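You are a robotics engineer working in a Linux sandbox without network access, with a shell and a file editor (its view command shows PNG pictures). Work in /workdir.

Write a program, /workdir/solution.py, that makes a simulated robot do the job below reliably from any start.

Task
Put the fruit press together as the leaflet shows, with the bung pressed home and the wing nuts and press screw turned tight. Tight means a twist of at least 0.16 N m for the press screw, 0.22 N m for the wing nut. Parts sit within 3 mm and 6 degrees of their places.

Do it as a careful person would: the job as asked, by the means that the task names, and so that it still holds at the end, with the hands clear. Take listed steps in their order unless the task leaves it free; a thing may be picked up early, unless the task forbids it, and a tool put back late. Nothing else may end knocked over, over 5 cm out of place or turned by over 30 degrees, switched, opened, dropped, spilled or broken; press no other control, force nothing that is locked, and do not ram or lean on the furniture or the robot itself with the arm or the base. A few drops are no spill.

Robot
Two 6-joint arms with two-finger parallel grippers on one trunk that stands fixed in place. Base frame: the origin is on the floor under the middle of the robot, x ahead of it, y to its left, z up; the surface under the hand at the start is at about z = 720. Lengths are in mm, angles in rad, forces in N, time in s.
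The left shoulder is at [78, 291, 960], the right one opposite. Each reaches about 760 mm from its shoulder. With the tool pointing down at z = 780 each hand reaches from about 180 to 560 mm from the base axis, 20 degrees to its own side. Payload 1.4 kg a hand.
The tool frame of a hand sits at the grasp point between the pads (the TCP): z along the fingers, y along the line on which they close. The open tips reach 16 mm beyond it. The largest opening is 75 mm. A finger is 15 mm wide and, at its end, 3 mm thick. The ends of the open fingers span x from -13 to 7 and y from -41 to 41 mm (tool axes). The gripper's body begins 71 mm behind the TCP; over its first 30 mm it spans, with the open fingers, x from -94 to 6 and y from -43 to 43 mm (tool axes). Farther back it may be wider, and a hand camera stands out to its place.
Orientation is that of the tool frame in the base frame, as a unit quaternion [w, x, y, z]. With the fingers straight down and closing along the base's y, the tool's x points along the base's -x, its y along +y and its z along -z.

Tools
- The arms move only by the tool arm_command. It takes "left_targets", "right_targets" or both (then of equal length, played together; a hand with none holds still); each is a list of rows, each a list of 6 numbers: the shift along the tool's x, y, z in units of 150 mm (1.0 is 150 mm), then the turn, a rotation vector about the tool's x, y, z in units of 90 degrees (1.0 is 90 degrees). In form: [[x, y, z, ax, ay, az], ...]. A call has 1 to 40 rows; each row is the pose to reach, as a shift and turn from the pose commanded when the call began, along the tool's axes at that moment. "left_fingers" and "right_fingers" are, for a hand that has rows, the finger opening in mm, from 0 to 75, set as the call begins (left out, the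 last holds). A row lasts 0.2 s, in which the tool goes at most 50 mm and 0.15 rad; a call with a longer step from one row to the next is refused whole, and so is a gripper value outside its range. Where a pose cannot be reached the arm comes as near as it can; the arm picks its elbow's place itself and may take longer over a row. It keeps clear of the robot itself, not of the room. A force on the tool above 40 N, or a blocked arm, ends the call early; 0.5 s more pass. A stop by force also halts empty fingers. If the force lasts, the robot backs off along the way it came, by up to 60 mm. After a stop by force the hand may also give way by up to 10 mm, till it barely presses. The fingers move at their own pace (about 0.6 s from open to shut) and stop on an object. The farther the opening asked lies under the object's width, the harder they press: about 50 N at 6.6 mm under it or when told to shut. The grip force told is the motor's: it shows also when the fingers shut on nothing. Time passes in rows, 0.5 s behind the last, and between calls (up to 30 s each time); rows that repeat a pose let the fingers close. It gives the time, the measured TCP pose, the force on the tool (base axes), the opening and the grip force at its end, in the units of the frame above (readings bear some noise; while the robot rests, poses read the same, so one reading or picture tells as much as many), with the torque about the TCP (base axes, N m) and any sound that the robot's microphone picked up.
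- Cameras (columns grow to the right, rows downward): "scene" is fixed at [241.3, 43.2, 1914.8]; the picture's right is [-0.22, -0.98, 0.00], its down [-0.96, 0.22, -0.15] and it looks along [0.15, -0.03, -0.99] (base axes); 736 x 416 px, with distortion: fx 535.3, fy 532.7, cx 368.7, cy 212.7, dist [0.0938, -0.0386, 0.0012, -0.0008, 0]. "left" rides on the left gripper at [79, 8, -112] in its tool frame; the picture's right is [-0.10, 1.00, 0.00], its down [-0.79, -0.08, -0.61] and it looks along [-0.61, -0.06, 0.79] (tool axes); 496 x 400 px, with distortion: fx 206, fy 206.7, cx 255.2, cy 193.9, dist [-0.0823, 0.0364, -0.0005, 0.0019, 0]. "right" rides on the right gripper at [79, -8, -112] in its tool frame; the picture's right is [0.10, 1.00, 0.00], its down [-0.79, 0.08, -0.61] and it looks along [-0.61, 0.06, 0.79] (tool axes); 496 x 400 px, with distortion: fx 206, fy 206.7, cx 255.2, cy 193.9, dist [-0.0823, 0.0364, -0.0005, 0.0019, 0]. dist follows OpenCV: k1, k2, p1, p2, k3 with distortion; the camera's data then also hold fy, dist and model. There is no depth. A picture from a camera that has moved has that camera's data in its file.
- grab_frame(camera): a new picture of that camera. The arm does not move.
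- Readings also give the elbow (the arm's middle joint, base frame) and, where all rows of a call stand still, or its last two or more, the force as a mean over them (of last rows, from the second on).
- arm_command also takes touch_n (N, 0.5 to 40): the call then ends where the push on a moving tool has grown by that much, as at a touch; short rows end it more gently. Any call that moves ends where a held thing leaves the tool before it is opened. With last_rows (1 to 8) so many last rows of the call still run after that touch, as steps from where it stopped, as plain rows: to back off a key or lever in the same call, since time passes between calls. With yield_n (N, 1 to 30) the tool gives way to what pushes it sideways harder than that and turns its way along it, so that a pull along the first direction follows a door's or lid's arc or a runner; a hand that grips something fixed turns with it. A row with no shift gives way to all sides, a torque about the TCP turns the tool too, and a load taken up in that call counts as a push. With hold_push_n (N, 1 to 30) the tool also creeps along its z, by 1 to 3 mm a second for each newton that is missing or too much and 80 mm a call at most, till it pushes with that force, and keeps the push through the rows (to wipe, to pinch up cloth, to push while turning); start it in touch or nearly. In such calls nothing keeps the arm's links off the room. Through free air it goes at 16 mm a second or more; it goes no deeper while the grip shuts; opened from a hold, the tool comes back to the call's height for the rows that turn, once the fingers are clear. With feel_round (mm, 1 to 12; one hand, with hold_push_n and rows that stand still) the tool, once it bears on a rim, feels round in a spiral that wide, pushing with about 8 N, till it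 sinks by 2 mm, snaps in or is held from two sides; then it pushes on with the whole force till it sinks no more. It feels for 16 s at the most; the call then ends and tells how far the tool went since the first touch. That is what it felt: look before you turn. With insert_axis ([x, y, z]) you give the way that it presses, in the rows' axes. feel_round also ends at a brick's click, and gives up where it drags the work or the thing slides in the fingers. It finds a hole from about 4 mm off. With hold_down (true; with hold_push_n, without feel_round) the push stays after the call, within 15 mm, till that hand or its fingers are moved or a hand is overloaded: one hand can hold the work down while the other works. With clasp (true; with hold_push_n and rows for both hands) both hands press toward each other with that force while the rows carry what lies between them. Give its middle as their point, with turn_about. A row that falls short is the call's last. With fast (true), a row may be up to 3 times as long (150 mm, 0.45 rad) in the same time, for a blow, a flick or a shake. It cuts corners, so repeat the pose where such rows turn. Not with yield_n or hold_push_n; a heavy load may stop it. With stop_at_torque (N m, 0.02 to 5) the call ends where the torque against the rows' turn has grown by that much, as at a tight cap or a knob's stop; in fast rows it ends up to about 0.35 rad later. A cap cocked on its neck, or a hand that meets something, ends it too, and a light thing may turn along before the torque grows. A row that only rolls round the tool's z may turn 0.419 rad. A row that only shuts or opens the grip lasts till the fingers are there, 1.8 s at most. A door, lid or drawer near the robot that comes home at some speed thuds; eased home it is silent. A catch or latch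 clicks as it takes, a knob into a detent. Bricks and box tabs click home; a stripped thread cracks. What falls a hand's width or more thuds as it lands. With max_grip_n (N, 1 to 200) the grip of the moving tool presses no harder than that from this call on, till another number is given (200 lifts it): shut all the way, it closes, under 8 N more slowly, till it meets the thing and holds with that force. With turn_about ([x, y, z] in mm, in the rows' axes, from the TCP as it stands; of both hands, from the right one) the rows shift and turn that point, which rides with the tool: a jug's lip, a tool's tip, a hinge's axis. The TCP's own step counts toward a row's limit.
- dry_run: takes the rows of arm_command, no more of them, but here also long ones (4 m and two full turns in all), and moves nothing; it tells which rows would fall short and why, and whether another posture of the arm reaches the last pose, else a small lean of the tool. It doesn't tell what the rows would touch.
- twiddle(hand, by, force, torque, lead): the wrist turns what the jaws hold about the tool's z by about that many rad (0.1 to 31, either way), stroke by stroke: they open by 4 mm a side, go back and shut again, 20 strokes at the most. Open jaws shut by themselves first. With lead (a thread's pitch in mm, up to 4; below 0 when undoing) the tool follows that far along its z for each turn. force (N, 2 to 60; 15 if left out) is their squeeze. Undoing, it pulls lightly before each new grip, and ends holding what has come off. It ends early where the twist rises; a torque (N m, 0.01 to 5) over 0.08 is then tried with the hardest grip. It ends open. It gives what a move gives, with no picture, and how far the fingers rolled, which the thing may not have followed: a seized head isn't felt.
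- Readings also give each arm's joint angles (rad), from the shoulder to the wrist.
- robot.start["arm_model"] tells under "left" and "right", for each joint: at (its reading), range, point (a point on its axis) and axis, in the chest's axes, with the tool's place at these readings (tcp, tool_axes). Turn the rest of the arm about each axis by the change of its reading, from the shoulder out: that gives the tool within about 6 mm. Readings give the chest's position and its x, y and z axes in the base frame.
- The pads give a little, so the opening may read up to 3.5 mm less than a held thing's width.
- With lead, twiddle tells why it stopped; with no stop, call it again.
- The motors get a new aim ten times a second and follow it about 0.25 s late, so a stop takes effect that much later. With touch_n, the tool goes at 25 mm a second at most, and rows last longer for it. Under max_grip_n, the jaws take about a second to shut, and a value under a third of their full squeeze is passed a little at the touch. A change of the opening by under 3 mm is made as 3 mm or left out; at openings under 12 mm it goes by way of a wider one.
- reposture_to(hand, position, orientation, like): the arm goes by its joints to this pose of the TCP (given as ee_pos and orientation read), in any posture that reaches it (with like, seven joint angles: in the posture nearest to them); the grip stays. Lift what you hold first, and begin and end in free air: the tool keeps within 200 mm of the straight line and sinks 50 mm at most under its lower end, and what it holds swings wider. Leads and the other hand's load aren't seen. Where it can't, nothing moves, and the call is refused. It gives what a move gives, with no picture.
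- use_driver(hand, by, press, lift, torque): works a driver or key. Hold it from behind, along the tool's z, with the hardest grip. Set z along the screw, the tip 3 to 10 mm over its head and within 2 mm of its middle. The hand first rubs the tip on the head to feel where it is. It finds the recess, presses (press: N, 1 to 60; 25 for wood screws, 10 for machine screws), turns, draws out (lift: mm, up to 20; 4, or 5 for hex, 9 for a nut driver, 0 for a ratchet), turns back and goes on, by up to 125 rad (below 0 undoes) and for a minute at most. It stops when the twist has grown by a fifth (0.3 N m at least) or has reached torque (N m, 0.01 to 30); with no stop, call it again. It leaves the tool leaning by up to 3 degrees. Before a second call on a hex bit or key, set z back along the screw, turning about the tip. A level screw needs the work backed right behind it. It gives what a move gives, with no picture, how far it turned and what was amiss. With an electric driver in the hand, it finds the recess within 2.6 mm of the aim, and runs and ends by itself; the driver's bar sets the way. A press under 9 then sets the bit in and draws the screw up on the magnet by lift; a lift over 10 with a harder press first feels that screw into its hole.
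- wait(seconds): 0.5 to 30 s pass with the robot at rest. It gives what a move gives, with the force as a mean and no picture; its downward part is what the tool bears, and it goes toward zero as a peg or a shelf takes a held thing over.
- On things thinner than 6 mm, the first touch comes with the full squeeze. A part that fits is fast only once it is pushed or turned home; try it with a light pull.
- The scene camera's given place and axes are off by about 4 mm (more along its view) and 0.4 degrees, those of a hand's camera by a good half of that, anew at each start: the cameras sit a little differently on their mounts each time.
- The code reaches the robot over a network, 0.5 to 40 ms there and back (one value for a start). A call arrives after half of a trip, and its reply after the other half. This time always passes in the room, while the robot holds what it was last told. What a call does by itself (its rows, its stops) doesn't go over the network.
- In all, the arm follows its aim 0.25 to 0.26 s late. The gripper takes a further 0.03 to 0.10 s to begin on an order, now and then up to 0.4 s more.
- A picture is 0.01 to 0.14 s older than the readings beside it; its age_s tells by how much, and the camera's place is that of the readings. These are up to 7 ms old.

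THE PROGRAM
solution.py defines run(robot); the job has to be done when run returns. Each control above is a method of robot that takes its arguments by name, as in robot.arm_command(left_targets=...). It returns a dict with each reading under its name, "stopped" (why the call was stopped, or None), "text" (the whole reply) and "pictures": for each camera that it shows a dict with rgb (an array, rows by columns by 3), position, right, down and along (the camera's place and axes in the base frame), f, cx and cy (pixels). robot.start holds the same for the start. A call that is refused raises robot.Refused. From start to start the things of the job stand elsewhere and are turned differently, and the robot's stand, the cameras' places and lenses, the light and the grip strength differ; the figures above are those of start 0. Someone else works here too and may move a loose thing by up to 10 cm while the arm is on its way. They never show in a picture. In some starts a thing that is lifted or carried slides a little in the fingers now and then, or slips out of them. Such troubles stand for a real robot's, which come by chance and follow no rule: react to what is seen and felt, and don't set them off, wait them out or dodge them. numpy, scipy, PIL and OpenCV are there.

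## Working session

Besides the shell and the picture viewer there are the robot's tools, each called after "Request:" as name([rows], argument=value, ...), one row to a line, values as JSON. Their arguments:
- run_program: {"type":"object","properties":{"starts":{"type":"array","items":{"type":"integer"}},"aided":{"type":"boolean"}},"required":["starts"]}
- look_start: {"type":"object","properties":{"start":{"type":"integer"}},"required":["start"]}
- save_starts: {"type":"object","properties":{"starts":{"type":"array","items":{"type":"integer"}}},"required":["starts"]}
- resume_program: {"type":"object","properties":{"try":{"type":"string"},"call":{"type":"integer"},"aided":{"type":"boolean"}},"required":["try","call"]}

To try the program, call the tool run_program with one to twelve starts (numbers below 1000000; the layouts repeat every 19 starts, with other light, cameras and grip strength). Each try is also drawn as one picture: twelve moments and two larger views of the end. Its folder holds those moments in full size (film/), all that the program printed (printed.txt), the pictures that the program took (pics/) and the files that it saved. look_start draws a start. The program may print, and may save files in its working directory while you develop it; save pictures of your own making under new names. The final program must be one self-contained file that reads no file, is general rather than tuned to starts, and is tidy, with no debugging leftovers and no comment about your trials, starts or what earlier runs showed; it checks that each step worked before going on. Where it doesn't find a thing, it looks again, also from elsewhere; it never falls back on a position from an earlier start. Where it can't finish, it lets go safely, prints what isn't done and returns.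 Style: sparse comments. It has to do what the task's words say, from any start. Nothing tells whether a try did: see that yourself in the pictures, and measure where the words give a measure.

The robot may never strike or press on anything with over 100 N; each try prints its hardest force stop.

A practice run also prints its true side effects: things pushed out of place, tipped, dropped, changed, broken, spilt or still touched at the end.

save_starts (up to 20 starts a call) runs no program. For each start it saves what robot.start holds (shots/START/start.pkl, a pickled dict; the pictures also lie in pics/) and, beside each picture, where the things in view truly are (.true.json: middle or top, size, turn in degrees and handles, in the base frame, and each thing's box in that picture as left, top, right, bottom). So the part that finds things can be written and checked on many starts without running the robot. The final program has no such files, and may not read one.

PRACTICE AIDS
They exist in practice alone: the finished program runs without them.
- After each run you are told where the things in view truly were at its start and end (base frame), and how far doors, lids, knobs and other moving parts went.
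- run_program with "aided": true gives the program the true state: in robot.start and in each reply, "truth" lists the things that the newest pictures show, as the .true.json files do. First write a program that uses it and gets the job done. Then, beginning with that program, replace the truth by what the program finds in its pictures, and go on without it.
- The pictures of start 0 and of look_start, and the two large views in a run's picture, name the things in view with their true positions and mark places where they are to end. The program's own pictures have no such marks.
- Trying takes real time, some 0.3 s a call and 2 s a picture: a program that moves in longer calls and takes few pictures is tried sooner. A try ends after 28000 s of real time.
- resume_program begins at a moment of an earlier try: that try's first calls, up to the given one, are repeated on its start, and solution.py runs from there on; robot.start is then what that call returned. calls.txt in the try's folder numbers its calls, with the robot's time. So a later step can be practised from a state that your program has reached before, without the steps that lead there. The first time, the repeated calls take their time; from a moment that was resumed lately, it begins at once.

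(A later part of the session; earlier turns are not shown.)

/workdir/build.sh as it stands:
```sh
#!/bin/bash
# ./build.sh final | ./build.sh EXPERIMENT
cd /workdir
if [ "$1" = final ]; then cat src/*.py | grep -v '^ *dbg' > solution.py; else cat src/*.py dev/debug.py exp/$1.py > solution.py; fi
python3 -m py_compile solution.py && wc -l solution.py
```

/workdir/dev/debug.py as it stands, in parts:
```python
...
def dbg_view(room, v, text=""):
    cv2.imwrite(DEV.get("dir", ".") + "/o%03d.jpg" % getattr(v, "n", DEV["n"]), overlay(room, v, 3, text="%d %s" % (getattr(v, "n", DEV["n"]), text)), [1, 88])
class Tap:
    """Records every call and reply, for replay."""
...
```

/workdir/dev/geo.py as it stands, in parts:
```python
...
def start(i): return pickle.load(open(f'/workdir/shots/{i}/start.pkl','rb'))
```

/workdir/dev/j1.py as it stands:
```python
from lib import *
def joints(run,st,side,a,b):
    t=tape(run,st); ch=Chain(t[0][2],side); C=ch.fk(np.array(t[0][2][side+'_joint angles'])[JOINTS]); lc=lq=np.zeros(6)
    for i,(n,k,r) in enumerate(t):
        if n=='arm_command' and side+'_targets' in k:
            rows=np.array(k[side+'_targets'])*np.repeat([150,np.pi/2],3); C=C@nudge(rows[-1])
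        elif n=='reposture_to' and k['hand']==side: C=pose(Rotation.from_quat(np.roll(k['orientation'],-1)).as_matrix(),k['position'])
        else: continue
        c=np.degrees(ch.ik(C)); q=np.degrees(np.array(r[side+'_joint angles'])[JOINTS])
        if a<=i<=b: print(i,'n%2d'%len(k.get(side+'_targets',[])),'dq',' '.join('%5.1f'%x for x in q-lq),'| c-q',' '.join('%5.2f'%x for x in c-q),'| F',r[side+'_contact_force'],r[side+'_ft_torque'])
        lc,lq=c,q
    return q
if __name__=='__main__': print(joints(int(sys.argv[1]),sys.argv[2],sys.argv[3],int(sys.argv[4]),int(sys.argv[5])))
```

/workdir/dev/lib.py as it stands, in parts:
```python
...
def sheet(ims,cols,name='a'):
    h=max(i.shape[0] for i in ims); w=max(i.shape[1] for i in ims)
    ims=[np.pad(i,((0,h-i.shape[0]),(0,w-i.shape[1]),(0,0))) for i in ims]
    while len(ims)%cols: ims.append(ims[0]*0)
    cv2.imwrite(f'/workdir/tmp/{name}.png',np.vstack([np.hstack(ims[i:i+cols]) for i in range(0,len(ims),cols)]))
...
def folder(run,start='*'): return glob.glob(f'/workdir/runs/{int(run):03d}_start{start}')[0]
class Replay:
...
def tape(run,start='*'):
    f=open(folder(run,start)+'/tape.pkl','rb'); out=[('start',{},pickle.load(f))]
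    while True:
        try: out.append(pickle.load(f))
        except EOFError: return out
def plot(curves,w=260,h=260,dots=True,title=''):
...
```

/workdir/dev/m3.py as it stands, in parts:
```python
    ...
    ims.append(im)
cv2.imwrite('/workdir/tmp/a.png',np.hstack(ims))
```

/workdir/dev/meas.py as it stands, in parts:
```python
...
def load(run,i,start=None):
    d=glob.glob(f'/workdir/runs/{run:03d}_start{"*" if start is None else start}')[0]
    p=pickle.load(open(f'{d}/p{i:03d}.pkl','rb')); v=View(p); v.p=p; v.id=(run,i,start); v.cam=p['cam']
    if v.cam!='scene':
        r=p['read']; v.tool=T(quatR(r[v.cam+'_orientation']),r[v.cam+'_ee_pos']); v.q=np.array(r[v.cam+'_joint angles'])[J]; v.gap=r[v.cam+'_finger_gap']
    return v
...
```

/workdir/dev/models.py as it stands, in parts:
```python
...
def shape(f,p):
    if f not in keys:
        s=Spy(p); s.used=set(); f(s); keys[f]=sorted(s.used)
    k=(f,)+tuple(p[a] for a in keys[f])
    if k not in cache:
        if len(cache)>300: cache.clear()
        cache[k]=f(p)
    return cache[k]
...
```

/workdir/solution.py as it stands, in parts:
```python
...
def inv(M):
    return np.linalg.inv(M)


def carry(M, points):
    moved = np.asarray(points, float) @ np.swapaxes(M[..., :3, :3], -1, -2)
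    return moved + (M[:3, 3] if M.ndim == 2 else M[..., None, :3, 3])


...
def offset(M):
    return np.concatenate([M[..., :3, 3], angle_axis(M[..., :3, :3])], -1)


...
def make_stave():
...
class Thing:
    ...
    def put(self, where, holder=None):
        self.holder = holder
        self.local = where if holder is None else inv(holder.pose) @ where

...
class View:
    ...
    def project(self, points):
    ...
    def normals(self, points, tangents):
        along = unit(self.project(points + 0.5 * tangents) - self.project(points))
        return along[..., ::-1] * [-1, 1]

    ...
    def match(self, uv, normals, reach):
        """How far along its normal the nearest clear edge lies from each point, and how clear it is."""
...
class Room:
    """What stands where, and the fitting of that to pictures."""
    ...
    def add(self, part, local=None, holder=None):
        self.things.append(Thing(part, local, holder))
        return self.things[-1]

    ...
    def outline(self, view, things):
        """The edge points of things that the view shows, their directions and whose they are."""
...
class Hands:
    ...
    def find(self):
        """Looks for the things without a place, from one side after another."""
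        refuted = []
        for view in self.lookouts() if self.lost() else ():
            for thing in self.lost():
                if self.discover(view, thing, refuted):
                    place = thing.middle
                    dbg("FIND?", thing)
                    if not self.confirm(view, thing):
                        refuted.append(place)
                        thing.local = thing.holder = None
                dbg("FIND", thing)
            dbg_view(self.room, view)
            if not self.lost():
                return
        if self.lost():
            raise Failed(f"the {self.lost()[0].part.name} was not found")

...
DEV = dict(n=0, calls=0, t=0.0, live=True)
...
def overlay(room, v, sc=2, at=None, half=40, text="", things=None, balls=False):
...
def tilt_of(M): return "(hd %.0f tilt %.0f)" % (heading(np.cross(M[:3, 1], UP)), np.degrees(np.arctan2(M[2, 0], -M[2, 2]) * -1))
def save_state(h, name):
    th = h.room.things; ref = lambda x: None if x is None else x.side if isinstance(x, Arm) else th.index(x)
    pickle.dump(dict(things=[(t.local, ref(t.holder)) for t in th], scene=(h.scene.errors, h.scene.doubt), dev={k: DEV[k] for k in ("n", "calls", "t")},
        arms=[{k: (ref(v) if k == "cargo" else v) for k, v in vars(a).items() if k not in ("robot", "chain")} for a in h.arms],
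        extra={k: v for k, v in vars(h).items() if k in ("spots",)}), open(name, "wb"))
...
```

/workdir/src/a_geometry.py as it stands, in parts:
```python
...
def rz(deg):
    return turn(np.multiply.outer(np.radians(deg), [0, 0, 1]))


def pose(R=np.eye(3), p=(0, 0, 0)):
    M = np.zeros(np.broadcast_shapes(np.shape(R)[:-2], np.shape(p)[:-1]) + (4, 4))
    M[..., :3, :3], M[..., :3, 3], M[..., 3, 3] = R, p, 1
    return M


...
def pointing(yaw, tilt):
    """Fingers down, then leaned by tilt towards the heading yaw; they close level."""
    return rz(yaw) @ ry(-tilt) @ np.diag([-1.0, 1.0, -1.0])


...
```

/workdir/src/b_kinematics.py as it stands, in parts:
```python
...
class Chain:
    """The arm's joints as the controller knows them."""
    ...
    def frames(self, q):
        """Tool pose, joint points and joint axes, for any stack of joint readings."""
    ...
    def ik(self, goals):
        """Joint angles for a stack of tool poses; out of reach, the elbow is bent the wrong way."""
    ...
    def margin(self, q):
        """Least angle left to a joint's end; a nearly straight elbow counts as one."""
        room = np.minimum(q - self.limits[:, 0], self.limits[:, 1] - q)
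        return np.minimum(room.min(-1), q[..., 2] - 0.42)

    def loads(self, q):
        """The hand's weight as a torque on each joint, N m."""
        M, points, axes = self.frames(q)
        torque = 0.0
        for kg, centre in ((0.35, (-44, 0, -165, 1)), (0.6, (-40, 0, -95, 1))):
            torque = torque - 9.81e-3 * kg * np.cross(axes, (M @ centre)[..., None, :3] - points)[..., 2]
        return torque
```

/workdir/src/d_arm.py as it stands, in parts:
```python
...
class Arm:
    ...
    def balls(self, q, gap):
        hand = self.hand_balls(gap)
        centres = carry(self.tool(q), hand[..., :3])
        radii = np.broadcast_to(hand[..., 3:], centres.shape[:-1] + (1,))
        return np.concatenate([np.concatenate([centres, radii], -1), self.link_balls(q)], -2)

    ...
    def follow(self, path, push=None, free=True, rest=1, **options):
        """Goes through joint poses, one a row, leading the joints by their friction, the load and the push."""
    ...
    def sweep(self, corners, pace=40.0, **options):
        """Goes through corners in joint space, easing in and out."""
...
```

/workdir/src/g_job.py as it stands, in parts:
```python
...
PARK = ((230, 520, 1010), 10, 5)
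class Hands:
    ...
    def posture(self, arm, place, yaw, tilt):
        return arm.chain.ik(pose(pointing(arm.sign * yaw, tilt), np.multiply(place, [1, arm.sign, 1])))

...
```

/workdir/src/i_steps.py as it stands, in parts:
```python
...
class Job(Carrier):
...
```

```bash
cd /workdir; W=165 ./L 19 2 'SURVEY' 'plan press ram' | grep -v -e '  try' | cut -d' ' -f1,3- | head -130
```

```text
25/11 SURVEY base[487.4 60.2 720.2 yaw 0.0 slant 0.0] rack[532.6 -195.3 720.2 yaw -0.0 slant 0.0] basket cage[506.5 386.6 719.7 yaw 5.7 slant 0.0] cross beam[275.
 left [ 2.44  5.43 -1.17  0.15 -0.7   0.38  0.12  0.08  2.48 -2.11  2.33  0.35 -1.03 -0.62 -0.08 -0.1  -0.1 ]
 right [ 6.2   1.83 -3.81 -0.18 -1.18 -0.03  0.2   0.14  2.96 -1.21 -6.18 -3.56  0.27  1.05  0.07  0.12  0.12]
25/11 plan strainer disc 3.04 carries 1 left tilts (hd 104 tilt 10) (hd -15 tilt 10) width 34 to [487.4 60.2 746.2 yaw -120.0 slant 0.0]
27/12   camera [ 0.37  0.29 -0.21] [-0.02 -0.02 -0.01] 70.03 69.96 strainer disc[346.2 330.8 720.2 yaw -0.8 slant 0.0]
27/12   spot strainer disc[346.2 330.8 720.2 yaw -0.8 slant 0.0] 0.75 94 0.70
29/13   camera [ 0.55 -0.15  0.08] [ 0.   -0.02 -0.01] 69.01 69.01 strainer disc[345.8 331.0 720.2 yaw -0.8 slant 0.0]
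29/13   spot strainer disc[345.8 331.0 720.2 yaw -0.8 slant 0.0] 0.78 88 0.49
30/13   at grasp [0.38 0.3  0.14]
31/13   gap 33.00 34
33/13   weigh strainer disc -1.37 short [-0.07  0.61  1.03  0.47  0.21  0.15] sag [-0.14 -0.14 -0.21  0.04 -0.09 -0.09]
34/14   camera [-0.96 -0.23 -2.3 ] [0.17 0.05 0.04] 152.46 157.26 {}
34/14   in hand [-0.69  0.63 -0.46 -1.05  0.03  0.18] 0.64 0.74 78
35/14   weigh strainer disc 0.39 short [ 0.22  0.14 -0.17 -0.11  0.23  0.13] sag [-0.17  0.07  0.09  0.21 -0.02 -0.04]
36/15   camera [-0.23  0.37 -2.33] [0.2  0.09 0.13] 148.02 150.71 {}
36/15   in hand [-0.41  0.31  0.58  0.46 -0.19 -0.07] 0.69 0.69 76
36/15   off [-1.1  -1.88  0.15]
38/15   settled [-0.09 -0.14  0.33]
39/15   lower 11.67 [ -1.11  -0.77 -13.02] [0.3 0.2 0.1]
40/15   lower -2 [-0.03 -0.49  0.66] [0.  0.3 2.8]
44/16   camera [-0.54 -0.09 -1.26] [ 0.16 -0.01  0.09] 190.03 190.03 {}
44/16 PLACED strainer disc[487.1 60.2 744.7 yaw -120.0 slant 0.6] [ 0.14 -0.23 -1.51 -0.55 -0.1  -0.  ] 0.88 94
44/16 PLACED strainer disc[486.9 60.5 747.6 yaw -120.0 slant 0.9] [ 0.01 -0.56  1.44  0.74  0.46 -0.  ] 0.64 94
44/16 plan basket cage 2.00 carries 1 left tilts (hd -39 tilt 35) (hd 45 tilt 35) width 18.10 to [487.4 60.2 746.2 yaw 90.0 slant 0.0]
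46/17   camera [-1.35  0.66 -2.19] [0.1  0.09 0.08] 224.24 318.64 basket cage[506.6 385.8 719.7 yaw 5.5 slant 0.0]
46/17   spot basket cage[506.6 385.8 719.7 yaw 5.5 slant 0.0] 0.73 231 0.71
48/18   camera [-1.86  1.17 -1.39] [0.22 0.09 0.07] 155.64 167.13 basket cage[501.2 380.9 719.8 yaw 5.3 slant 0.0]
48/18   spot basket cage[501.2 380.9 719.8 yaw 5.3 slant 0.0] 0.10 277 0.22
48/18 FAILED the basket cage is not where it was
50/19 FIND basket cage[?]
51/20 FIND basket cage[?]
52/21 FIND? basket cage[419.5 370.5 720.0 yaw 9.0 slant 0.0]
54/22 FIND basket cage[423.4 371.2 720.8 yaw 6.7 slant 0.0]
54/22 plan basket cage 2.00 carries 1 left tilts (hd -38 tilt 35) (hd 45 tilt 35) width 18.10 to [487.4 60.2 746.2 yaw 90.0 slant 0.0]
56/23   camera [-1.67  0.13 -0.06] [ 0.22 -0.1   0.23] 279.03 282.70 basket cage[421.6 371.2 720.8 yaw 7.1 slant 0.0]
56/23   spot basket cage[421.6 371.2 720.8 yaw 7.1 slant 0.0] 0.70 214 0.73
58/24   camera [-1.84  0.41  0.33] [ 0.27 -0.1   0.29] 294.66 294.66 basket cage[421.4 370.8 720.7 yaw 7.3 slant 0.0]
58/24   spot basket cage[421.4 370.8 720.7 yaw 7.3 slant 0.0] 0.65 273 0.84
59/24   at grasp [-0.25 -0.3  -0.43]
60/24   gap 16.80 18.10
62/24   weigh basket cage 3.14 short [-0.07 -0.17 -0.14 -0.42  0.36  0.02] sag [-0.01 -0.22  0.06 -0.14 -0.11 -0.11]
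63/25   camera [-0.54 -1.05 -1.62] [-0.01  0.13 -0.  ] 51.25 59.61 {}
63/25   in hand [-0.26  0.24 -0.16 -0.03  0.41 -0.01] 0.45 0.46 248
64/25   weigh basket cage 2.63 short [ 0.04  0.01 -0.05  0.09  0.26 -0.03] sag [-0.04 -0.28  0.01 -0.28  0.01 -0.11]
65/26   camera [-0.11 -1.11 -2.19] [-0.01  0.15  0.03] 51.83 48.23 {}
65/26   in hand [ 0.11 -0.08 -0.07  0.08 -0.24 -0.17] 0.52 0.48 248
65/26   off [-0.74  0.8   0.76]
67/26   settled [0.01 0.57 1.2 ]
68/26   lower 12.80 [  0.41  -0.41 -12.84] [-0.8  0.4 -2.2]
69/26   lower -2 [-0.79 -0.7   0.38] [-0.6 -0.1 -0.9]
73/27   camera [ 0.39 -0.77 -1.16] [0.02 0.19 0.01] 70.87 70.62 {}
73/27 PLACED basket cage[487.9 60.4 745.8 yaw 90.0 slant 0.3] [ 0.19 -0.51 -0.38 -0.32 -0.12 -0.  ] 0.72 232
73/27 PLACED basket cage[487.5 60.2 750.3 yaw 89.8 slant 0.4] [-0.04 -0.14  4.07  0.32  0.15 -0.25] 0.26 238
73/27 SAVE cage
73/27 SLOT 45.02
73/27 plan stave 3.10 carries 1 right tilts (hd -0 tilt 45) (hd 45 tilt 45) width 20 to [526.9 99.9 754.2 yaw 45.0 slant 0.0]
76/28   camera [-0.08 -0.16 -1.77] [-0.03  0.05  0.  ] 22.29 41.53 rack[534.2 -193.0 720.3 yaw -0.2 slant 0.0]
76/28   spot stave[578.3 -172.2 724.3 yaw -0.2 slant 0.1] 0.74 16 0.72
78/29   camera [-0.1   0.16 -2.14] [-0.27  0.19  0.02] 156.11 156.11 rack[534.0 -193.5 720.3 yaw 0.1 slant 0.0]
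78/29   spot stave[578.0 -172.4 724.3 yaw 0.5 slant 0.2] 0.80 25 0.00
79/29   at grasp [-0.75  0.01 -1.21]
80/29   gap 19.00 20
82/29   weigh stave -0.21 short [-0.15  0.42 -0.77  0.61  0.15 -0.07] sag [-0.11  0.13 -0.24 -0.29 -0.06 -0.03]
83/30   camera [-0.88 -3.97 -2.28] [-0.11  0.07 -0.05] 32.91 49.66 basket cage[487.4 60.3 746.2 yaw 90.1 slant 0.0]
83/30   in hand [-3.84 -0.23  4.83 -0.09  3.08  0.13] 0.72 0.88 34
84/30   weigh stave 2.21 short [ 0.03 -0.76  0.28 -2.6  -0.35 -0.14] sag [-0.16  0.28 -0.51 -0.08 -0.01 -0.05]
85/31   camera [-1.68 -3.61 -4.38] [-0.25  0.17 -0.04] 86.52 122.06 basket cage[487.4 59.9 746.2 yaw 89.9 slant 0.0]
85/31   in hand [ 0.34 -0.04  0.01 -0.   -0.25 -0.02] 0.79 0.78 34
85/31   off [ 9.99  9.08 15.13]
90/32   camera [-1.79 -5.13 -5.24] [-0.24  0.22 -0.1 ] 91.00 113.97 basket cage[487.5 59.7 746.2 yaw 90.0 slant 0.0]
90/32   in hand [-0.13  0.07 -0.38 -0.02  0.41 -0.08] 0.85 0.69 34
90/32   off [10.74 10.09 11.71]
95/33   camera [-1.44 -4.55 -5.23] [-0.27  0.2   0.01] 117.93 114.38 basket cage[487.3 59.4 746.2 yaw 90.1 slant 0.0]
95/33   in hand [ 0.26 -0.05 -0.04 -0.05  0.09 -0.11] 0.87 0.61 34
95/33   off [10.25  8.6   8.65]
99/33   settled [10.22  8.56  7.92]
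100/33   lower 40.08 [  9.97   8.46 -44.87] [-1.7 -1.8  1.9]
101/33   wiggle [  9.89   8.91 -33.41] [-2.4 -2.1  0.1]
102/33   lower 11.41 [  7.37   8.45 -15.38] [-2.5 -1.7  3.1]
103/33   wiggle [ 8.48  9.45 -2.55] [-1.2 -2.   0.6]
104/33   lower -2 [ 7.77  8.27 -0.49] [-0.7 -2.2  2.1]
108/34   camera [-0.78 -4.36 -3.78] [-0.21  0.07  0.02] 40.08 40.02 basket cage[487.3 59.3 746.2 yaw 90.0 slant 0.0]
108/34 PLACED stave[526.9 99.7 746.1 yaw 45.0 slant 0.1] [ 0.   -0.02 -0.07  0.09 -0.    0.04] 0.24 17
108/34 PLACED stave[526.9 99.7 754.1 yaw 45.1 slant 0.3] [-0.   -0.    7.92  0.25 -0.03  0.08] 0.22 19
108/34 SLOT -134.96
108/34 plan stave 2.64 carries 1 right tilts (hd 0 tilt 30) (hd 45 tilt 30) width 20 to [447.7 19.7 754.2 yaw 45.0 slant 0.0]
110/35   camera [ 0.21  0.02 -1.84] [-0.    0.11  0.01] 66.13 69.44 rack[534.7 -192.6 720.4 yaw -0.1 slant 0.0]
110/35   spot stave[578.7 -129.6 724.4 yaw 0.1 slant 0.0] 0.72 30 0.72
112/36   camera [ 0.38  1.11 -2.09] [-0.1   0.15  0.02] 136.17 133.07 rack[534.5 -191.8 720.5 yaw 0.0 slant 0.0]
112/36   spot stave[578.5 -129.1 724.5 yaw 0.3 slant 0.4] 0.77 27 0.72
117/36   at grasp [ 1.82  0.23 -1.08]
118/36   gap 19.00 20
120/36   weigh stave -0.04 short [-0.03  0.03 -0.26  0.97  0.1   0.17] sag [-0.09 -0.26 -0.45 -0.51 -0.06 -0.02]
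121/37   camera [-0.31 -0.63 -2.89] [-0.38  0.1   0.01] 155.06 305.13 basket cage[487.4 60.2 746.2 yaw 90.0 slant 0.0]
121/37   in hand [-0.91 -0.46 -0.39 -0.03 -0.08 -0.13] 0.75 0.68 34
123/38   camera [-0.53 -1.37 -3.05] [-0.4   0.04  0.  ] 312.01 314.52 basket cage[487.4 60.5 746.2 yaw 90.0 slant 0.0]
123/38   in hand [-0.28  0.1   0.01 -0.07  1.16 -0.02] 0.72 0.58 34
123/38   off [-3.5  -1.19 -2.62]
127/38   settled [-0.74 -0.09 -0.37]
128/38   lower 58.37 [ -0.93   1.07 -61.16] [2.6 1.1 0.7]
129/38   lower 39.16 [ -0.28   0.05 -58.83] [-1.8 -1.7 13.1]
130/38   wiggle [  1.06   1.24 -48.51] [-1.7 -1.3 -0.5]
131/38   lower 26.51 [ -0.14  -0.14 -27.01] [ 0.  -0.9  1.5]
132/38   lower 5.01 [-0.33 -0.4  -5.51] [ 0.7 -0.4  1.5]
133/38   lower -2 [-0.67 -0.07  1.07] [-0.8  0.6  0.8]
137/39   camera [-0.13 -0.78 -3.28] [-0.31  0.09  0.09] 336.66 333.12 basket cage[487.2 60.6 746.2 yaw 89.7 slant 0.0]
137/39 PLACED stave[447.3 20.0 746.5 yaw 44.8 slant 0.4] [ 0.06  0.03  0.27 -0.24  0.35  0.09] 0.66 32
137/39 PLACED stave[447.3 20.0 751.1 yaw 44.7 slant 0.2] [ 0.05 -0.01  4.93 -0.15  0.1   0.  ] 0.55 30
137/39 SLOT 14.66
137/39 plan stave 4.06 carries 1 right tilts (hd 0 tilt 45) (hd 15 tilt 45) width 20 to [541.3 74.8 754.2 yaw 14.7 slant 0.0]
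139/40   camera [-0.08  0.04 -0.19] [-0.    0.01  0.  ] 6.48 16.11 rack[536.6 -192.8 720.5 yaw -0.2 slant 0.0]
139/40   spot stave[580.5 -214.0 724.5 yaw -0.4 slant 0.1] 0.69 13 0.62
141/41   camera [-0.41 -0.17 -2.01] [-0.2   0.14 -0.01] 100.69 100.73 rack[533.5 -193.8 720.6 yaw 0.1 slant 0.0]
141/41   spot stave[577.5 -215.4 724.6 yaw -0.2 slant 0.4] 0.75 25 0.01
146/41   at grasp [ 0.39 -0.31  1.08]
147/41   gap 19.00 20
149/41   weigh stave 0.40 short [-0.25  0.16 -0.33 -0.62 -0.14 -0.24] sag [ 0.09  0.04 -0.55  0.29  0.07 -0.06]
150/42   camera [-0.87 -2.64 -1.76] [-0.02  0.1  -0.2 ] 26.84 41.11 basket cage[487.7 60.4 746.3 yaw 89.7 slant 0.0]
150/42   in hand [-0.02 -0.55  0.41 -0.38  0.54  0.04] 0.79 0.79 35
152/43   camera [-0.86 -2.95 -2.67] [-0.05  0.07 -0.16] 58.29 64.80 basket cage[488.3 60.3 746.4 yaw 89.6 slant 0.0]
152/43   in hand [-0.1  -0.11  0.2  -0.23  0.15 -0.08] 0.73 0.69 35
152/43   off [-1.04 -1.02 -0.19]
156/43   settled [ 0.02 -0.03  1.95]
157/43   lower 56.05 [ -0.88   0.24 -61.83] [-1.6 -0.1  6.9]
158/43   wiggle [  4.34  -0.83 -51.22] [-0.3 -0.5  0.5]
159/43   lower 29.22 [  1.59   0.01 -28.64] [-0.5  0.6  1.9]
160/43   lower 6.64 [-0.06  0.16 -7.84] [0.2 0.5 2.2]
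161/43   lower -2 [-0.1   0.02 -4.61] [-1.5 -0.4  6.8]
162/43   wiggle [ 0.83  0.92 -2.37] [-2.6 -1.6  1.9]
166/44   camera [-1.2  -3.39 -2.28] [-0.13  0.06 -0.1 ] 36.13 36.13 basket cage[488.6 60.3 746.5 yaw 89.5 slant 0.0]
```

```bash
cd /workdir/dev; python3 j1.py 19 2 right 79 104 | cut -c1-150; cat > ov.py <<'E'
import sys,cv2,glob,numpy as np
# ov.py RUN START cols scale n1 n2 ...  (optional crop via env C=x0,y0,x1,y1 in picture px)
import os
d=glob.glob('/workdir/runs/%03d_start%s*'%(int(sys.argv[1]),sys.argv[2]))[0]; cols=int(sys.argv[3]); sc=float(sys.argv[4]); ims=[]
for n in sys.argv[5:]:
    a=cv2.imread(d+'/o%03d.jpg'%int(n))
    if os.environ.get('C'): x0,y0,x1,y1=[3*int(v) for v in os.environ['C'].split(',')]; a=a[y0:y1,x0:x1].copy(); cv2.putText(a,n,(3,30),0,1,(0,255,255),2)
    ims.append(cv2.resize(a,None,fx=sc/3,fy=sc/3,interpolation=cv2.INTER_AREA))
h=max(i.shape[0] for i in ims); w=max(i.shape[1] for i in ims); ims=[np.pad(i,((0,h-i.shape[0]),(0,w-i.shape[1]),(0,0))) for i in ims]
while len(ims)%cols: ims.append(ims[0]*0)
cv2.imwrite('/workdir/tmp/a.png',np.vstack([np.hstack(ims[i:i+cols]) for i in range(0,len(ims),cols)]))
E
C=130,150,380,400 python3 ov.py 19 2 3 2 29 30 31
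```

```text
79 n 7 dq  -0.6   3.5   2.4  -6.2  -0.9  -0.5 | c-q -0.42  1.37  0.44 -0.53 -0.72 -0.58 | F [0.6, 0.1, 1.7] [0.02, 0.04, -0.02]
80 n 2 dq   0.1  -0.1  -0.1   0.0   0.0   0.0 | c-q -0.13  0.15 -0.08 -0.30 -0.08  0.03 | F [-0.3, 0.0, 0.0] [0.01, -0.02, -0.02]
81 n12 dq  -0.3 -10.5 -14.6  25.3  -0.2  -0.3 | c-q -0.40 -1.68 -1.36  1.13 -0.66 -0.55 | F [-0.4, -0.7, -1.4] [0.03, -0.06, -0.02]
82 n11 dq  24.1  18.9 -31.6  10.7 -15.1 -14.5 | c-q  0.13  1.65 -1.86  1.20 -0.60 -0.73 | F [-2.7, -1.5, -0.6] [-0.01, -0.02, -0.06]
84 n 6 dq   0.2  -2.0  13.1 -10.8   0.8   0.4 | c-q  0.21 -1.72  0.74 -3.49  0.27  0.57 | F [2.2, 1.5, 1.1] [-0.18, 0.18, 0.05]
86 n 3 dq  -0.2  -0.1   0.2  -0.3  -0.3   0.0 | c-q  0.08 -2.12 -0.16 -2.98 -0.79  0.28 | F [2.0, 1.0, -1.1] [-0.1, 0.05, 0.01]
87 n 3 dq  -0.1  -0.5   0.2  -0.1   0.0  -0.1 | c-q  0.06 -2.07 -0.31 -3.52 -0.42  0.21 | F [2.8, 1.5, 0.3] [-0.16, 0.11, -0.03]
88 n 3 dq   0.1   0.0   0.0   0.1   0.1   0.0 | c-q -0.13 -2.37 -0.22 -4.14 -0.35  0.11 | F [1.4, 0.9, -0.8] [-0.14, 0.15, 0.02]
89 n 3 dq  -0.1   0.0   0.1  -0.1   0.0   0.0 | c-q -0.05 -2.58 -0.40 -4.30 -0.26  0.06 | F [0.2, 1.3, -0.9] [-0.16, 0.18, -0.02]
91 n 3 dq   0.0  -0.3   0.1  -0.1  -0.3   0.0 | c-q -0.06 -2.46 -0.52 -4.65 -0.82  0.04 | F [2.1, 2.0, -0.5] [-0.22, 0.13, -0.03]
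92 n 3 dq  -0.1  -0.1   0.0   0.0   0.0   0.0 | c-q  0.04 -2.45 -0.42 -4.82 -0.42  0.03 | F [1.6, 0.9, -0.9] [-0.2, 0.15, 0.04]
93 n 3 dq   0.1   0.0   0.0   0.0   0.0   0.0 | c-q -0.08 -2.53 -0.40 -4.90 -0.25  0.02 | F [0.2, 0.2, -1.2] [-0.17, 0.19, 0.01]
94 n 3 dq   0.0   0.0   0.0   0.0   0.1   0.0 | c-q -0.08 -2.60 -0.40 -4.95 -0.27  0.02 | F [0.6, 1.1, -0.4] [-0.19, 0.15, 0.02]
96 n 3 dq   0.0  -0.1   0.0   0.0   0.0   0.0 | c-q -0.08 -2.59 -0.41 -4.89 -0.23  0.02 | F [1.9, 0.7, -1.4] [-0.19, 0.15, -0.01]
97 n 3 dq   0.0   0.0   0.0   0.0   0.0   0.0 | c-q -0.08 -2.61 -0.41 -4.94 -0.20  0.02 | F [0.9, -0.3, -0.8] [-0.17, 0.15, 0.02]
98 n 3 dq   0.0   0.0   0.0   0.0   0.0   0.0 | c-q -0.08 -2.61 -0.41 -4.99 -0.19  0.02 | F [0.8, 0.5, -1.4] [-0.15, 0.14, 0.05]
99 n 3 dq   0.0  -0.1   0.4  -0.4   0.0   0.0 | c-q -0.08 -1.78 -0.78 -4.77 -0.18  0.02 | F [2.0, 2.2, -0.7] [-0.2, 0.25, 0.03]
100 n 6 dq   0.2   0.4   3.7  -4.5   0.1   0.2 | c-q -0.13  1.49  0.59 -5.88  0.27  0.69 | F [-1.7, -1.8, 1.9] [-0.23, 0.25, 0.04]
101 n18 dq  -0.2   0.9   0.9  -1.5  -0.2  -0.2 | c-q  0.17  1.05 -1.34  0.63  0.16  0.09 | F [-2.4, -2.1, 0.1] [0.02, -0.07, -0.02]
102 n 6 dq   0.1   1.1   2.9  -4.5   0.5   0.3 | c-q  0.44  1.52 -0.02 -5.13  0.25  0.67 | F [-2.5, -1.7, 3.1] [-0.19, 0.21, 0.03]
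103 n18 dq   0.1   1.3   0.2  -1.0  -0.3  -0.3 | c-q  0.33  0.50 -0.87  0.50  0.56  0.53 | F [-1.2, -2.0, 0.6] [0.02, 0.0, 0.0]
104 n 4 dq   0.0   0.1   0.6  -1.1  -0.1   0.2 | c-q  0.36  1.29  0.36 -5.34 -0.75  0.75 | F [-0.7, -2.2, 2.1] [-0.14, 0.1, 0.01]
[-48.87   4.93  91.62  79.98  86.97 -38.62]
```

View /workdir/tmp/a.png

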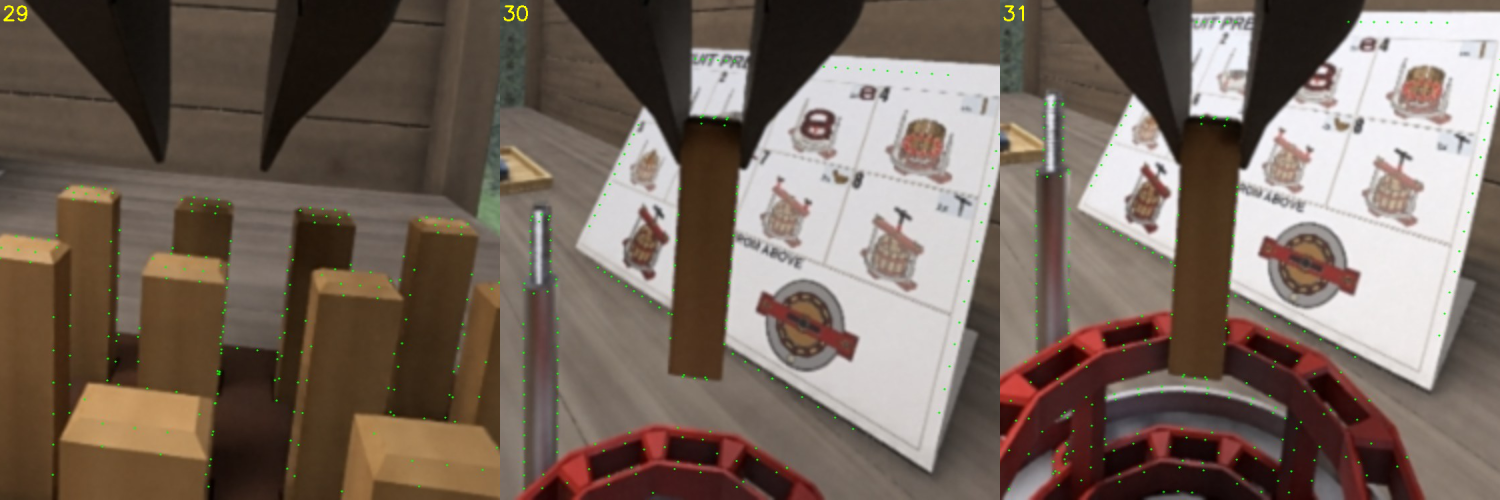

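```bash
cd /workdir; cat > exp/fric2.py <<'E'
def run(robot):
    h=Job(Tap(robot)); rng=np.random.default_rng(int(abs(robot.start['left_ee_pos'][1])*10)); D=[]
    for a in h.arms: a.sweep([h.posture(a,*PARK)])
    for a in h.arms:
        n=0
        while n<22:
            az=rng.uniform(-40,40); r=rng.uniform(180,660); P=a.chain.shoulder*[1,1,0]+rz(az)@[r,0,0]+[0,0,rng.uniform(960,1020)]
            q=a.chain.ik(pose(pointing(az+rng.uniform(-90,90),rng.uniform(-15,48)),P))
            if a.chain.margin(q)<.12 or P[0]>600 or P[0]<270 or a.sign*P[1]<-50 or abs(P[1])>520: continue
            path=np.linspace(a.q,q,20); B=a.balls(path,75)
            if (B[:,:-8,2]-B[:,:-8,3]).min()<925 or B[...,0].max()>690: continue
            n+=1; a.sag[:]=0
            try:
                a.sweep([q],free=False); s=rng.choice([-1,1],6)
                for d in (s,-s,s):
                    t=q+d*np.radians([1,.8,1,2,2,2]); a.follow(np.linspace(a.q,t,6)[1:],free=False); D.append((a.side,a.aim.copy(),a.motors.copy(),d))
            except Failed: pass
        a.sweep([h.posture(a,(380,300,1030),0,15),h.posture(a,*PARK)])
    pickle.dump((D,{a.side:a.chain for a in h.arms}.keys().__len__()),open('fric.pkl','wb'))
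E
./build.sh fric2
```

```text
1930 solution.py
```

Request:
run_program(starts=[3,6,9])

```text
start 3: the program ran to its end; ended at 374 s after 180 calls; force stops 0; side effects: none; picture: runs/020_start3/film.png
truly, at the start (base frame, mm): strainer disc middle [330.0, 464.0, 730.0], turned 4.0 degrees; basket cage middle [523.0, 385.0, 756.0], turned -17.0 degrees; stave middle [496.0, -82.0, 773.0], turned 0.0 degrees; stave middle [496.0, -124.0, 773.0], turned 0.0 degrees; stave middle [496.0, -166.0, 773.0], turned 0.0 degrees; stave middle [496.0, -208.0, 773.0], turned 0.0 degrees; stave middle [540.0, -82.0, 773.0], turned 0.0 degrees; stave middle [540.0, -124.0, 773.0], turned 0.0 degrees; stave middle [540.0, -166.0, 773.0], turned 0.0 degrees; stave middle [540.0, -208.0, 773.0], turned 0.0 degrees; stave middle [584.0, -82.0, 773.0], turned 0.0 degrees; stave middle [584.0, -124.0, 773.0], turned 0.0 degrees; stave middle [584.0, -166.0, 773.0], turned 0.0 degrees; stave middle [584.0, -208.0, 773.0], turned 0.0 degrees; press ram middle [356.0, 288.0, 764.0], turned -97.0 degrees; cross beam middle [311.0, 62.0, 733.0], turned 83.0 degrees
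truly, at the end (base frame, mm): strainer disc middle [330.0, 464.0, 730.0], turned 4.0 degrees; basket cage middle [523.0, 385.0, 756.0], turned -17.0 degrees; stave middle [496.0, -82.0, 773.0], turned 0.0 degrees; stave middle [496.0, -124.0, 773.0], turned 0.0 degrees; stave middle [496.0, -166.0, 773.0], turned 0.0 degrees; stave middle [496.0, -208.0, 773.0], turned 0.0 degrees; stave middle [540.0, -82.0, 773.0], turned 0.0 degrees; stave middle [540.0, -124.0, 773.0], turned 0.0 degrees; stave middle [540.0, -166.0, 773.0], turned 0.0 degrees; stave middle [540.0, -208.0, 773.0], turned 0.0 degrees; stave middle [584.0, -82.0, 773.0], turned 0.0 degrees; stave middle [584.0, -124.0, 773.0], turned 0.0 degrees; stave middle [584.0, -166.0, 773.0], turned 0.0 degrees; stave middle [584.0, -208.0, 773.0], turned 0.0 degrees; press ram middle [356.0, 288.0, 764.0], turned -97.0 degrees; cross beam middle [311.0, 62.0, 733.0], turned 83.0 degrees

start 6: the program ran to its end; ended at 380 s after 180 calls; force stops 0; side effects: none; picture: runs/020_start6/film.png
truly, at the start (base frame, mm): strainer disc middle [378.0, 423.0, 730.0], turned 137.0 degrees; basket cage middle [536.0, 230.0, 756.0], turned 7.0 degrees; stave middle [496.0, -182.0, 773.0], turned 0.0 degrees; stave middle [496.0, -224.0, 773.0], turned 0.0 degrees; stave middle [496.0, -266.0, 773.0], turned 0.0 degrees; stave middle [496.0, -308.0, 773.0], turned 0.0 degrees; stave middle [540.0, -182.0, 773.0], turned 0.0 degrees; stave middle [540.0, -224.0, 773.0], turned 0.0 degrees; stave middle [540.0, -266.0, 773.0], turned 0.0 degrees; stave middle [540.0, -308.0, 773.0], turned 0.0 degrees; stave middle [584.0, -182.0, 773.0], turned 0.0 degrees; stave middle [584.0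, -224.0, 773.0], turned 0.0 degrees; stave middle [584.0, -266.0, 773.0], turned 0.0 degrees; stave middle [584.0, -308.0, 773.0], turned 0.0 degrees; press ram middle [372.0, 222.0, 764.0], turned -110.0 degrees; cross beam middle [322.0, -2.0, 733.0], turned -76.0 degrees
truly, at the end (base frame, mm): strainer disc middle [378.0, 423.0, 730.0], turned 137.0 degrees; basket cage middle [536.0, 230.0, 756.0], turned 7.0 degrees; stave middle [496.0, -182.0, 773.0], turned 0.0 degrees; stave middle [496.0, -224.0, 773.0], turned 0.0 degrees; stave middle [496.0, -266.0, 773.0], turned 0.0 degrees; stave middle [496.0, -308.0, 773.0], turned 0.0 degrees; stave middle [540.0, -182.0, 773.0], turned 0.0 degrees; stave middle [540.0, -224.0, 773.0], turned 0.0 degrees; stave middle [540.0, -266.0, 773.0], turned 0.0 degrees; stave middle [540.0, -308.0, 773.0], turned 0.0 degrees; stave middle [584.0, -182.0, 773.0], turned 0.0 degrees; stave middle [584.0, -224.0, 773.0], turned 0.0 degrees; stave middle [584.0, -266.0, 773.0], turned 0.0 degrees; stave middle [584.0, -308.0, 773.0], turned 0.0 degrees; press ram middle [372.0, 222.0, 764.0], turned -110.0 degrees; cross beam middle [322.0, -2.0, 733.0], turned -76.0 degrees

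start 9: the program ran to its end; ended at 378 s after 180 calls; force stops 0; side effects: none; picture: runs/020_start9/film.png
truly, at the start (base frame, mm): strainer disc middle [357.0, 316.0, 730.0], turned -2.0 degrees; basket cage middle [542.0, 191.0, 756.0], turned -117.0 degrees; stave middle [496.0, -232.0, 773.0], turned 0.0 degrees; stave middle [496.0, -274.0, 773.0], turned 0.0 degrees; stave middle [496.0, -316.0, 773.0], turned 0.0 degrees; stave middle [496.0, -358.0, 773.0], turned 0.0 degrees; stave middle [540.0, -232.0, 773.0], turned 0.0 degrees; stave middle [540.0, -274.0, 773.0], turned 0.0 degrees; stave middle [540.0, -316.0, 773.0], turned 0.0 degrees; stave middle [540.0, -358.0, 773.0], turned 0.0 degrees; stave middle [584.0, -232.0, 773.0], turned 0.0 degrees; stave middle [584.0, -274.0, 773.0], turned 0.0 degrees; stave middle [584.0, -316.0, 773.0], turned 0.0 degrees; stave middle [584.0, -358.0, 773.0], turned 0.0 degrees; press ram middle [355.0, 144.0, 764.0], turned 142.0 degrees; cross beam middle [354.0, -90.0, 733.0], turned -82.0 degrees
truly, at the end (base frame, mm): strainer disc middle [357.0, 316.0, 730.0], turned -2.0 degrees; basket cage middle [542.0, 191.0, 756.0], turned -117.0 degrees; stave middle [496.0, -232.0, 773.0], turned 0.0 degrees; stave middle [496.0, -274.0, 773.0], turned 0.0 degrees; stave middle [496.0, -316.0, 773.0], turned 0.0 degrees; stave middle [496.0, -358.0, 773.0], turned 0.0 degrees; stave middle [540.0, -232.0, 773.0], turned 0.0 degrees; stave middle [540.0, -274.0, 773.0], turned 0.0 degrees; stave middle [540.0, -316.0, 773.0], turned 0.0 degrees; stave middle [540.0, -358.0, 773.0], turned 0.0 degrees; stave middle [584.0, -232.0, 773.0], turned 0.0 degrees; stave middle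 [584.0, -274.0, 773.0], turned 0.0 degrees; stave middle [584.0, -316.0, 773.0], turned 0.0 degrees; stave middle [584.0, -358.0, 773.0], turned 0.0 degrees; press ram middle [355.0, 144.0, 764.0], turned 142.0 degrees; cross beam middle [354.0, -90.0, 733.0], turned -82.0 degrees
```

```bash
cd /workdir/dev; cat > f2.py <<'E'
from lib import *
ims=[]; ALL=[]
for st in (3,6,9):
    S=pickle.load(open(folder(20,st)+'/tape.pkl','rb')); D=pickle.load(open(folder(20,st)+'/fric.pkl','rb'))[0]
    for side in ('left','right'):
        ch=Chain(S,side); R=[d for d in D if d[0]==side]; R=R[:len(R)//3*3]
        e=np.degrees([d[1]-d[2] for d in R]).reshape(-1,3,6); w=np.array([d[3] for d in R]).reshape(-1,3,6); q=np.array([d[2] for d in R])[1::3]
        F=((e[:,0]+e[:,2])/2-e[:,1])/2*w[:,0]; G=((e[:,0]+e[:,2])/2+e[:,1])/2
        M,P,A=ch.frames(q); L=ch.loads(q)
        def lev(p): return -9.81e-3*np.cross(A,p[:,None]-P)[...,2]
        m=np.arange(6); L2=L+0.9*lev((P[:,2]+P[:,3])/2)*(m<=2)+0.4*lev(P[:,3])*(m<=2)+1.3*lev((P[:,1]+P[:,2])/2)*(m<=1)
        ALL.append((F,G,L2)); out=''
        for j in range(6):
            X=np.c_[np.ones(len(q)),np.abs(L2[:,j])]; c=np.linalg.lstsq(X,F[:,j],rcond=None)[0] if j else [F[:,0].mean(),0]; Y=np.c_[np.ones(len(q)),L2[:,j]]; g=np.linalg.lstsq(Y,G[:,j],rcond=None)[0] if j else [G[:,0].mean(),0]
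            out+=' | %.2f%+.2f ~%.2f; %.2f%+.2f ~%.2f'%(*c,np.std(F[:,j]-X@c),*g,np.std(G[:,j]-Y@g))
        print(st,side[0],out)
for k in (0,1):
    for j in range(1,6): ims.append(plot([(a[2][:,j],a[k][:,j]) for a in ALL],290,220,'only','J%d'%(j+1)))
sheet(ims,5)
F,G,L=[np.vstack([a[k] for a in ALL]) for k in range(3)]
for j in range(6): print(j,np.polyfit(np.abs(L[:,j]),F[:,j],1) if j else F[:,0].mean(),np.polyfit(L[:,j],G[:,j],1) if j else G[:,0].mean())
E
python3 f2.py
```

```text
3 l  | 0.44+0.00 ~0.07; -0.04+0.00 ~0.06 | 0.47+0.10 ~0.09; -0.06-0.00 ~0.11 | 0.76+0.02 ~0.11; 0.31-0.11 ~0.17 | 0.54+0.59 ~0.11; -0.03+0.02 ~0.13 | 0.74+0.76 ~0.07; 0.00-0.73 ~0.11 | 0.68+66.59 ~0.07; -0.01+9.54 ~0.10
3 r  | 0.46+0.00 ~0.07; 0.00+0.00 ~0.08 | 0.40+0.11 ~0.07; -0.06-0.01 ~0.10 | 0.18+0.15 ~0.12; 0.38-0.11 ~0.14 | 0.70+0.57 ~0.09; -0.07+0.07 ~0.15 | 0.71+1.01 ~0.08; -0.02-0.78 ~0.07 | 0.58+16.73 ~0.08; -0.03-56.22 ~0.10
6 l  | 0.45+0.00 ~0.07; 0.01+0.00 ~0.08 | 0.45+0.10 ~0.10; -0.24+0.02 ~0.08 | -1.36+0.47 ~0.17; -0.32+0.01 ~0.18 | 0.67+0.36 ~0.14; 0.09-0.23 ~0.11 | 0.74+0.84 ~0.09; 0.03-0.92 ~0.11 | 0.59-2.54 ~0.07; -0.01+30.81 ~0.10
6 r  | 0.35+0.00 ~0.10; -0.01+0.00 ~0.06 | 0.37+0.11 ~0.09; 0.05-0.03 ~0.10 | 1.03-0.01 ~0.10; 0.05-0.06 ~0.14 | 0.65+0.45 ~0.10; 0.06-0.06 ~0.16 | 0.72+0.61 ~0.09; -0.03-0.53 ~0.07 | 0.59-69.53 ~0.11; -0.02-0.67 ~0.09
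9 l  | 0.30+0.00 ~0.07; 0.05+0.00 ~0.10 | 0.41+0.11 ~0.16; -0.03-0.02 ~0.11 | -0.18+0.22 ~0.11; 0.12-0.06 ~0.17 | 0.53+0.43 ~0.10; -0.07+0.11 ~0.16 | 0.63+1.12 ~0.07; 0.06-0.51 ~0.10 | 0.68-0.52 ~0.09; 0.07-50.14 ~0.10
9 r  | 0.34+0.00 ~0.06; -0.02+0.00 ~0.08 | 0.42+0.11 ~0.10; -0.11-0.02 ~0.09 | -0.83+0.37 ~0.17; 0.55-0.11 ~0.16 | 0.61+0.53 ~0.13; -0.10-0.18 ~0.12 | 0.62+1.00 ~0.07; -0.04-0.59 ~0.08 | 0.77-51.48 ~0.08; 0.01-15.97 ~0.07
0 0.3886086868759298 -0.0017963367880226464
1 [0.11 0.42] [-0.01 -0.06]
2 [ 0.21 -0.07] [-0.05  0.08]
3 [0.51 0.61] [-0.03 -0.03]
4 [0.85 0.7 ] [-0.64  0.  ]
5 [-13.23   0.65] [-16.79   0.01]
```

View /workdir/tmp/a.png

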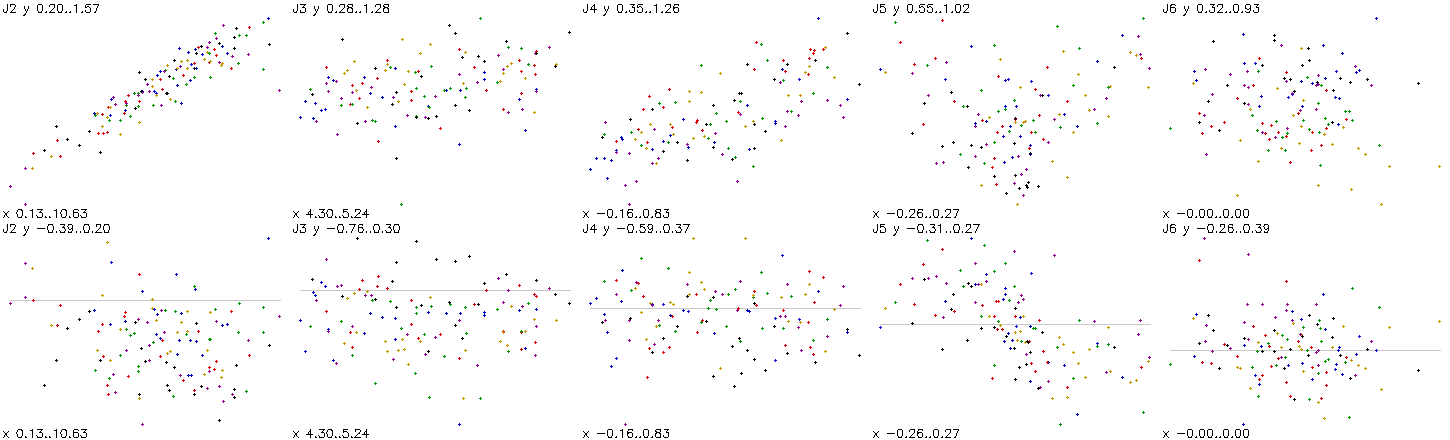

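```bash
cd /workdir/dev; cat >> lib.py <<'E'
import io,contextlib,types
def replay(run,st,until=1e9,hook=None):
    """Runs the run's own solution.py on its tape; returns its module namespace with ['H']."""
    G={}; exec(compile(open(folder(run,st)+'/solution.py').read(),'sol','exec'),G)
    R=Replay(run,st,until); G['DEV']=DEV; DEV['log']=io.StringIO(); G['Tap']=lambda r:r; G['save_state']=lambda *a:None
    G['dbg_view']=lambda room,v,text='': hook and hook(G,room,v)
    try: G['run'](R)
    except End as e: print('replay end:',e)
    DEV['log']=None; return G
E
cat > v6.py <<'E'
from lib import *
import copy
S={}
def hook(G,room,v):
    a=v.mount
    if getattr(a,'cargo',None) and a.cargo.part.name=='stave': S[DEV['n']]=(v.pose,v.rgb,v.focal,v.centre,v.dist,v.balls,a.pose,a.cargo.local)
replay(19,2,157,hook); pickle.dump(S,open('../tmp/v6.pkl','wb')); print(S.keys())
E
python3 v6.py; cat > v7.py <<'E'
from lib import *
S=pickle.load(open('../tmp/v6.pkl','rb')); room=Room([]); t=room.add(make_stave()); ims=[]
for n in (30,37,42):
    v=View.__new__(View); v.pose,v.rgb,v.focal,v.centre,v.dist,v.balls,T,L=S[n]; v.root=np.sqrt(v.rgb+10); v.size=np.array([496,400]); v.maps={}; v.mount=types.SimpleNamespace(side='r')
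    t.put(T@L); print(n,offset(L)*np.repeat([1,57.3],3))
    P,Tn,_=room.outline(v,[t]); g,w=v.match(v.project(P),v.normals(P,Tn),2); loc=carry(inv(t.pose),P); out=np.sign(((v.project(P)-v.project(t.middle))*v.normals(P,Tn)).sum(1))
    print(' '.join('(%.0f,%.0f,%.0f)%+.1f'%(*p,a*o) for p,a,o in zip(loc,g,out)))
    ims+=[overlay(room,v,7,at=carry(t.pose,[0,0,z]),half=25) for z in (92,6)]
sheet(ims[::2]+ims[1::2],3)
E
python3 v7.py
```

```text
replay end: until
dict_keys([30, 31, 32, 33, 37, 38, 42, 43])
30 [  63.99    0.03   71.34    0.11 -131.48    0.16]
(-5,4,2)+0.6 (-5,-4,2)+1.0 (-5,4,96)-0.3 (-5,-4,96)-0.3 (-5,-10,16)+0.0 (-5,-10,26)-0.1 (-5,-10,35)+0.0 (-5,-10,44)+0.2 (-5,-10,54)+0.3 (-5,-10,63)+0.4 (-5,-10,73)+0.1 (5,-10,16)-0.0 (5,-10,26)-0.0 (5,-10,35)+0.0 (5,-10,44)+0.0 (5,-10,54)+0.0 (5,-10,63)+0.0 (5,-10,72)+0.1 (-5,10,16)-0.0 (-5,10,26)+0.0 (-5,10,35)+0.1 (-5,10,44)+0.2 (-5,10,54)+0.1 (-5,10,63)+0.1 (-5,10,72)+0.2 (4,-5,98)-0.5 (4,0,98)-0.4 (4,5,98)-0.4 (-4,5,98)+0.3 (-4,0,98)+0.4 (-4,-5,98)+0.3 (-4,5,0)-0.4 (-4,0,0)-0.2 (-4,-5,0)-0.0
37 [  40.88   -0.52   86.23   -0.19 -150.78   -0.01]
(-5,4,2)+0.1 (-5,-4,2)-0.0 (-5,4,96)+0.3 (-5,-4,96)+0.2 (-5,-10,16)+0.0 (-5,-10,26)-0.1 (-5,-10,35)+0.2 (-5,-10,44)+1.2 (-5,-10,54)+0.2 (-5,-10,63)+0.0 (-5,-10,72)-0.0 (5,-10,16)-0.2 (5,-10,26)+0.1 (5,-10,35)-0.6 (5,-10,44)+0.1 (5,-10,54)-0.1 (5,-10,63)-0.0 (-5,10,16)+0.5 (-5,10,26)+0.9 (-5,10,35)-0.2 (-5,10,44)+0.1 (-5,10,54)+1.2 (-5,10,63)-0.1 (-5,10,73)-0.2 (4,-5,98)-0.6 (4,-0,98)-0.3 (4,5,98)-0.3 (0,8,98)+0.8 (-3,5,98)+0.5 (-3,0,98)+0.0 (-4,-5,98)+0.1 (-4,5,0)-0.0 (-3,0,0)-0.1 (-3,-5,0)-0.1
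42 [  61.51   -0.05   69.85   -0.14 -134.73    0.46]
(-5,4,2)+0.6 (-5,-4,2)+0.4 (-5,4,96)-0.2 (-5,-4,96)-0.1 (-5,-10,16)-0.1 (-5,-10,26)-0.1 (-5,-10,35)+0.0 (-5,-10,44)+0.1 (-5,-10,54)+0.1 (-5,-10,63)+0.2 (-5,-10,73)-0.3 (5,-10,16)-0.2 (5,-10,26)-0.2 (5,-10,35)-0.2 (5,-10,44)-0.1 (5,-10,54)-0.0 (5,-10,63)+0.1 (5,-10,73)-0.2 (-5,10,16)-0.6 (-5,10,26)-0.9 (-5,10,35)-0.1 (-5,10,44)-0.2 (-5,10,54)-0.3 (-5,10,63)-0.2 (-5,10,73)-0.3 (4,-5,98)-1.4 (4,0,98)-1.1 (4,5,98)-0.8 (0,9,98)+1.2 (-4,5,98)+0.5 (-3,0,98)+0.1 (-4,-5,98)+0.1 (-3,5,0)-0.2 (-3,0,0)+0.2 (-3,-5,0)-0.5
```

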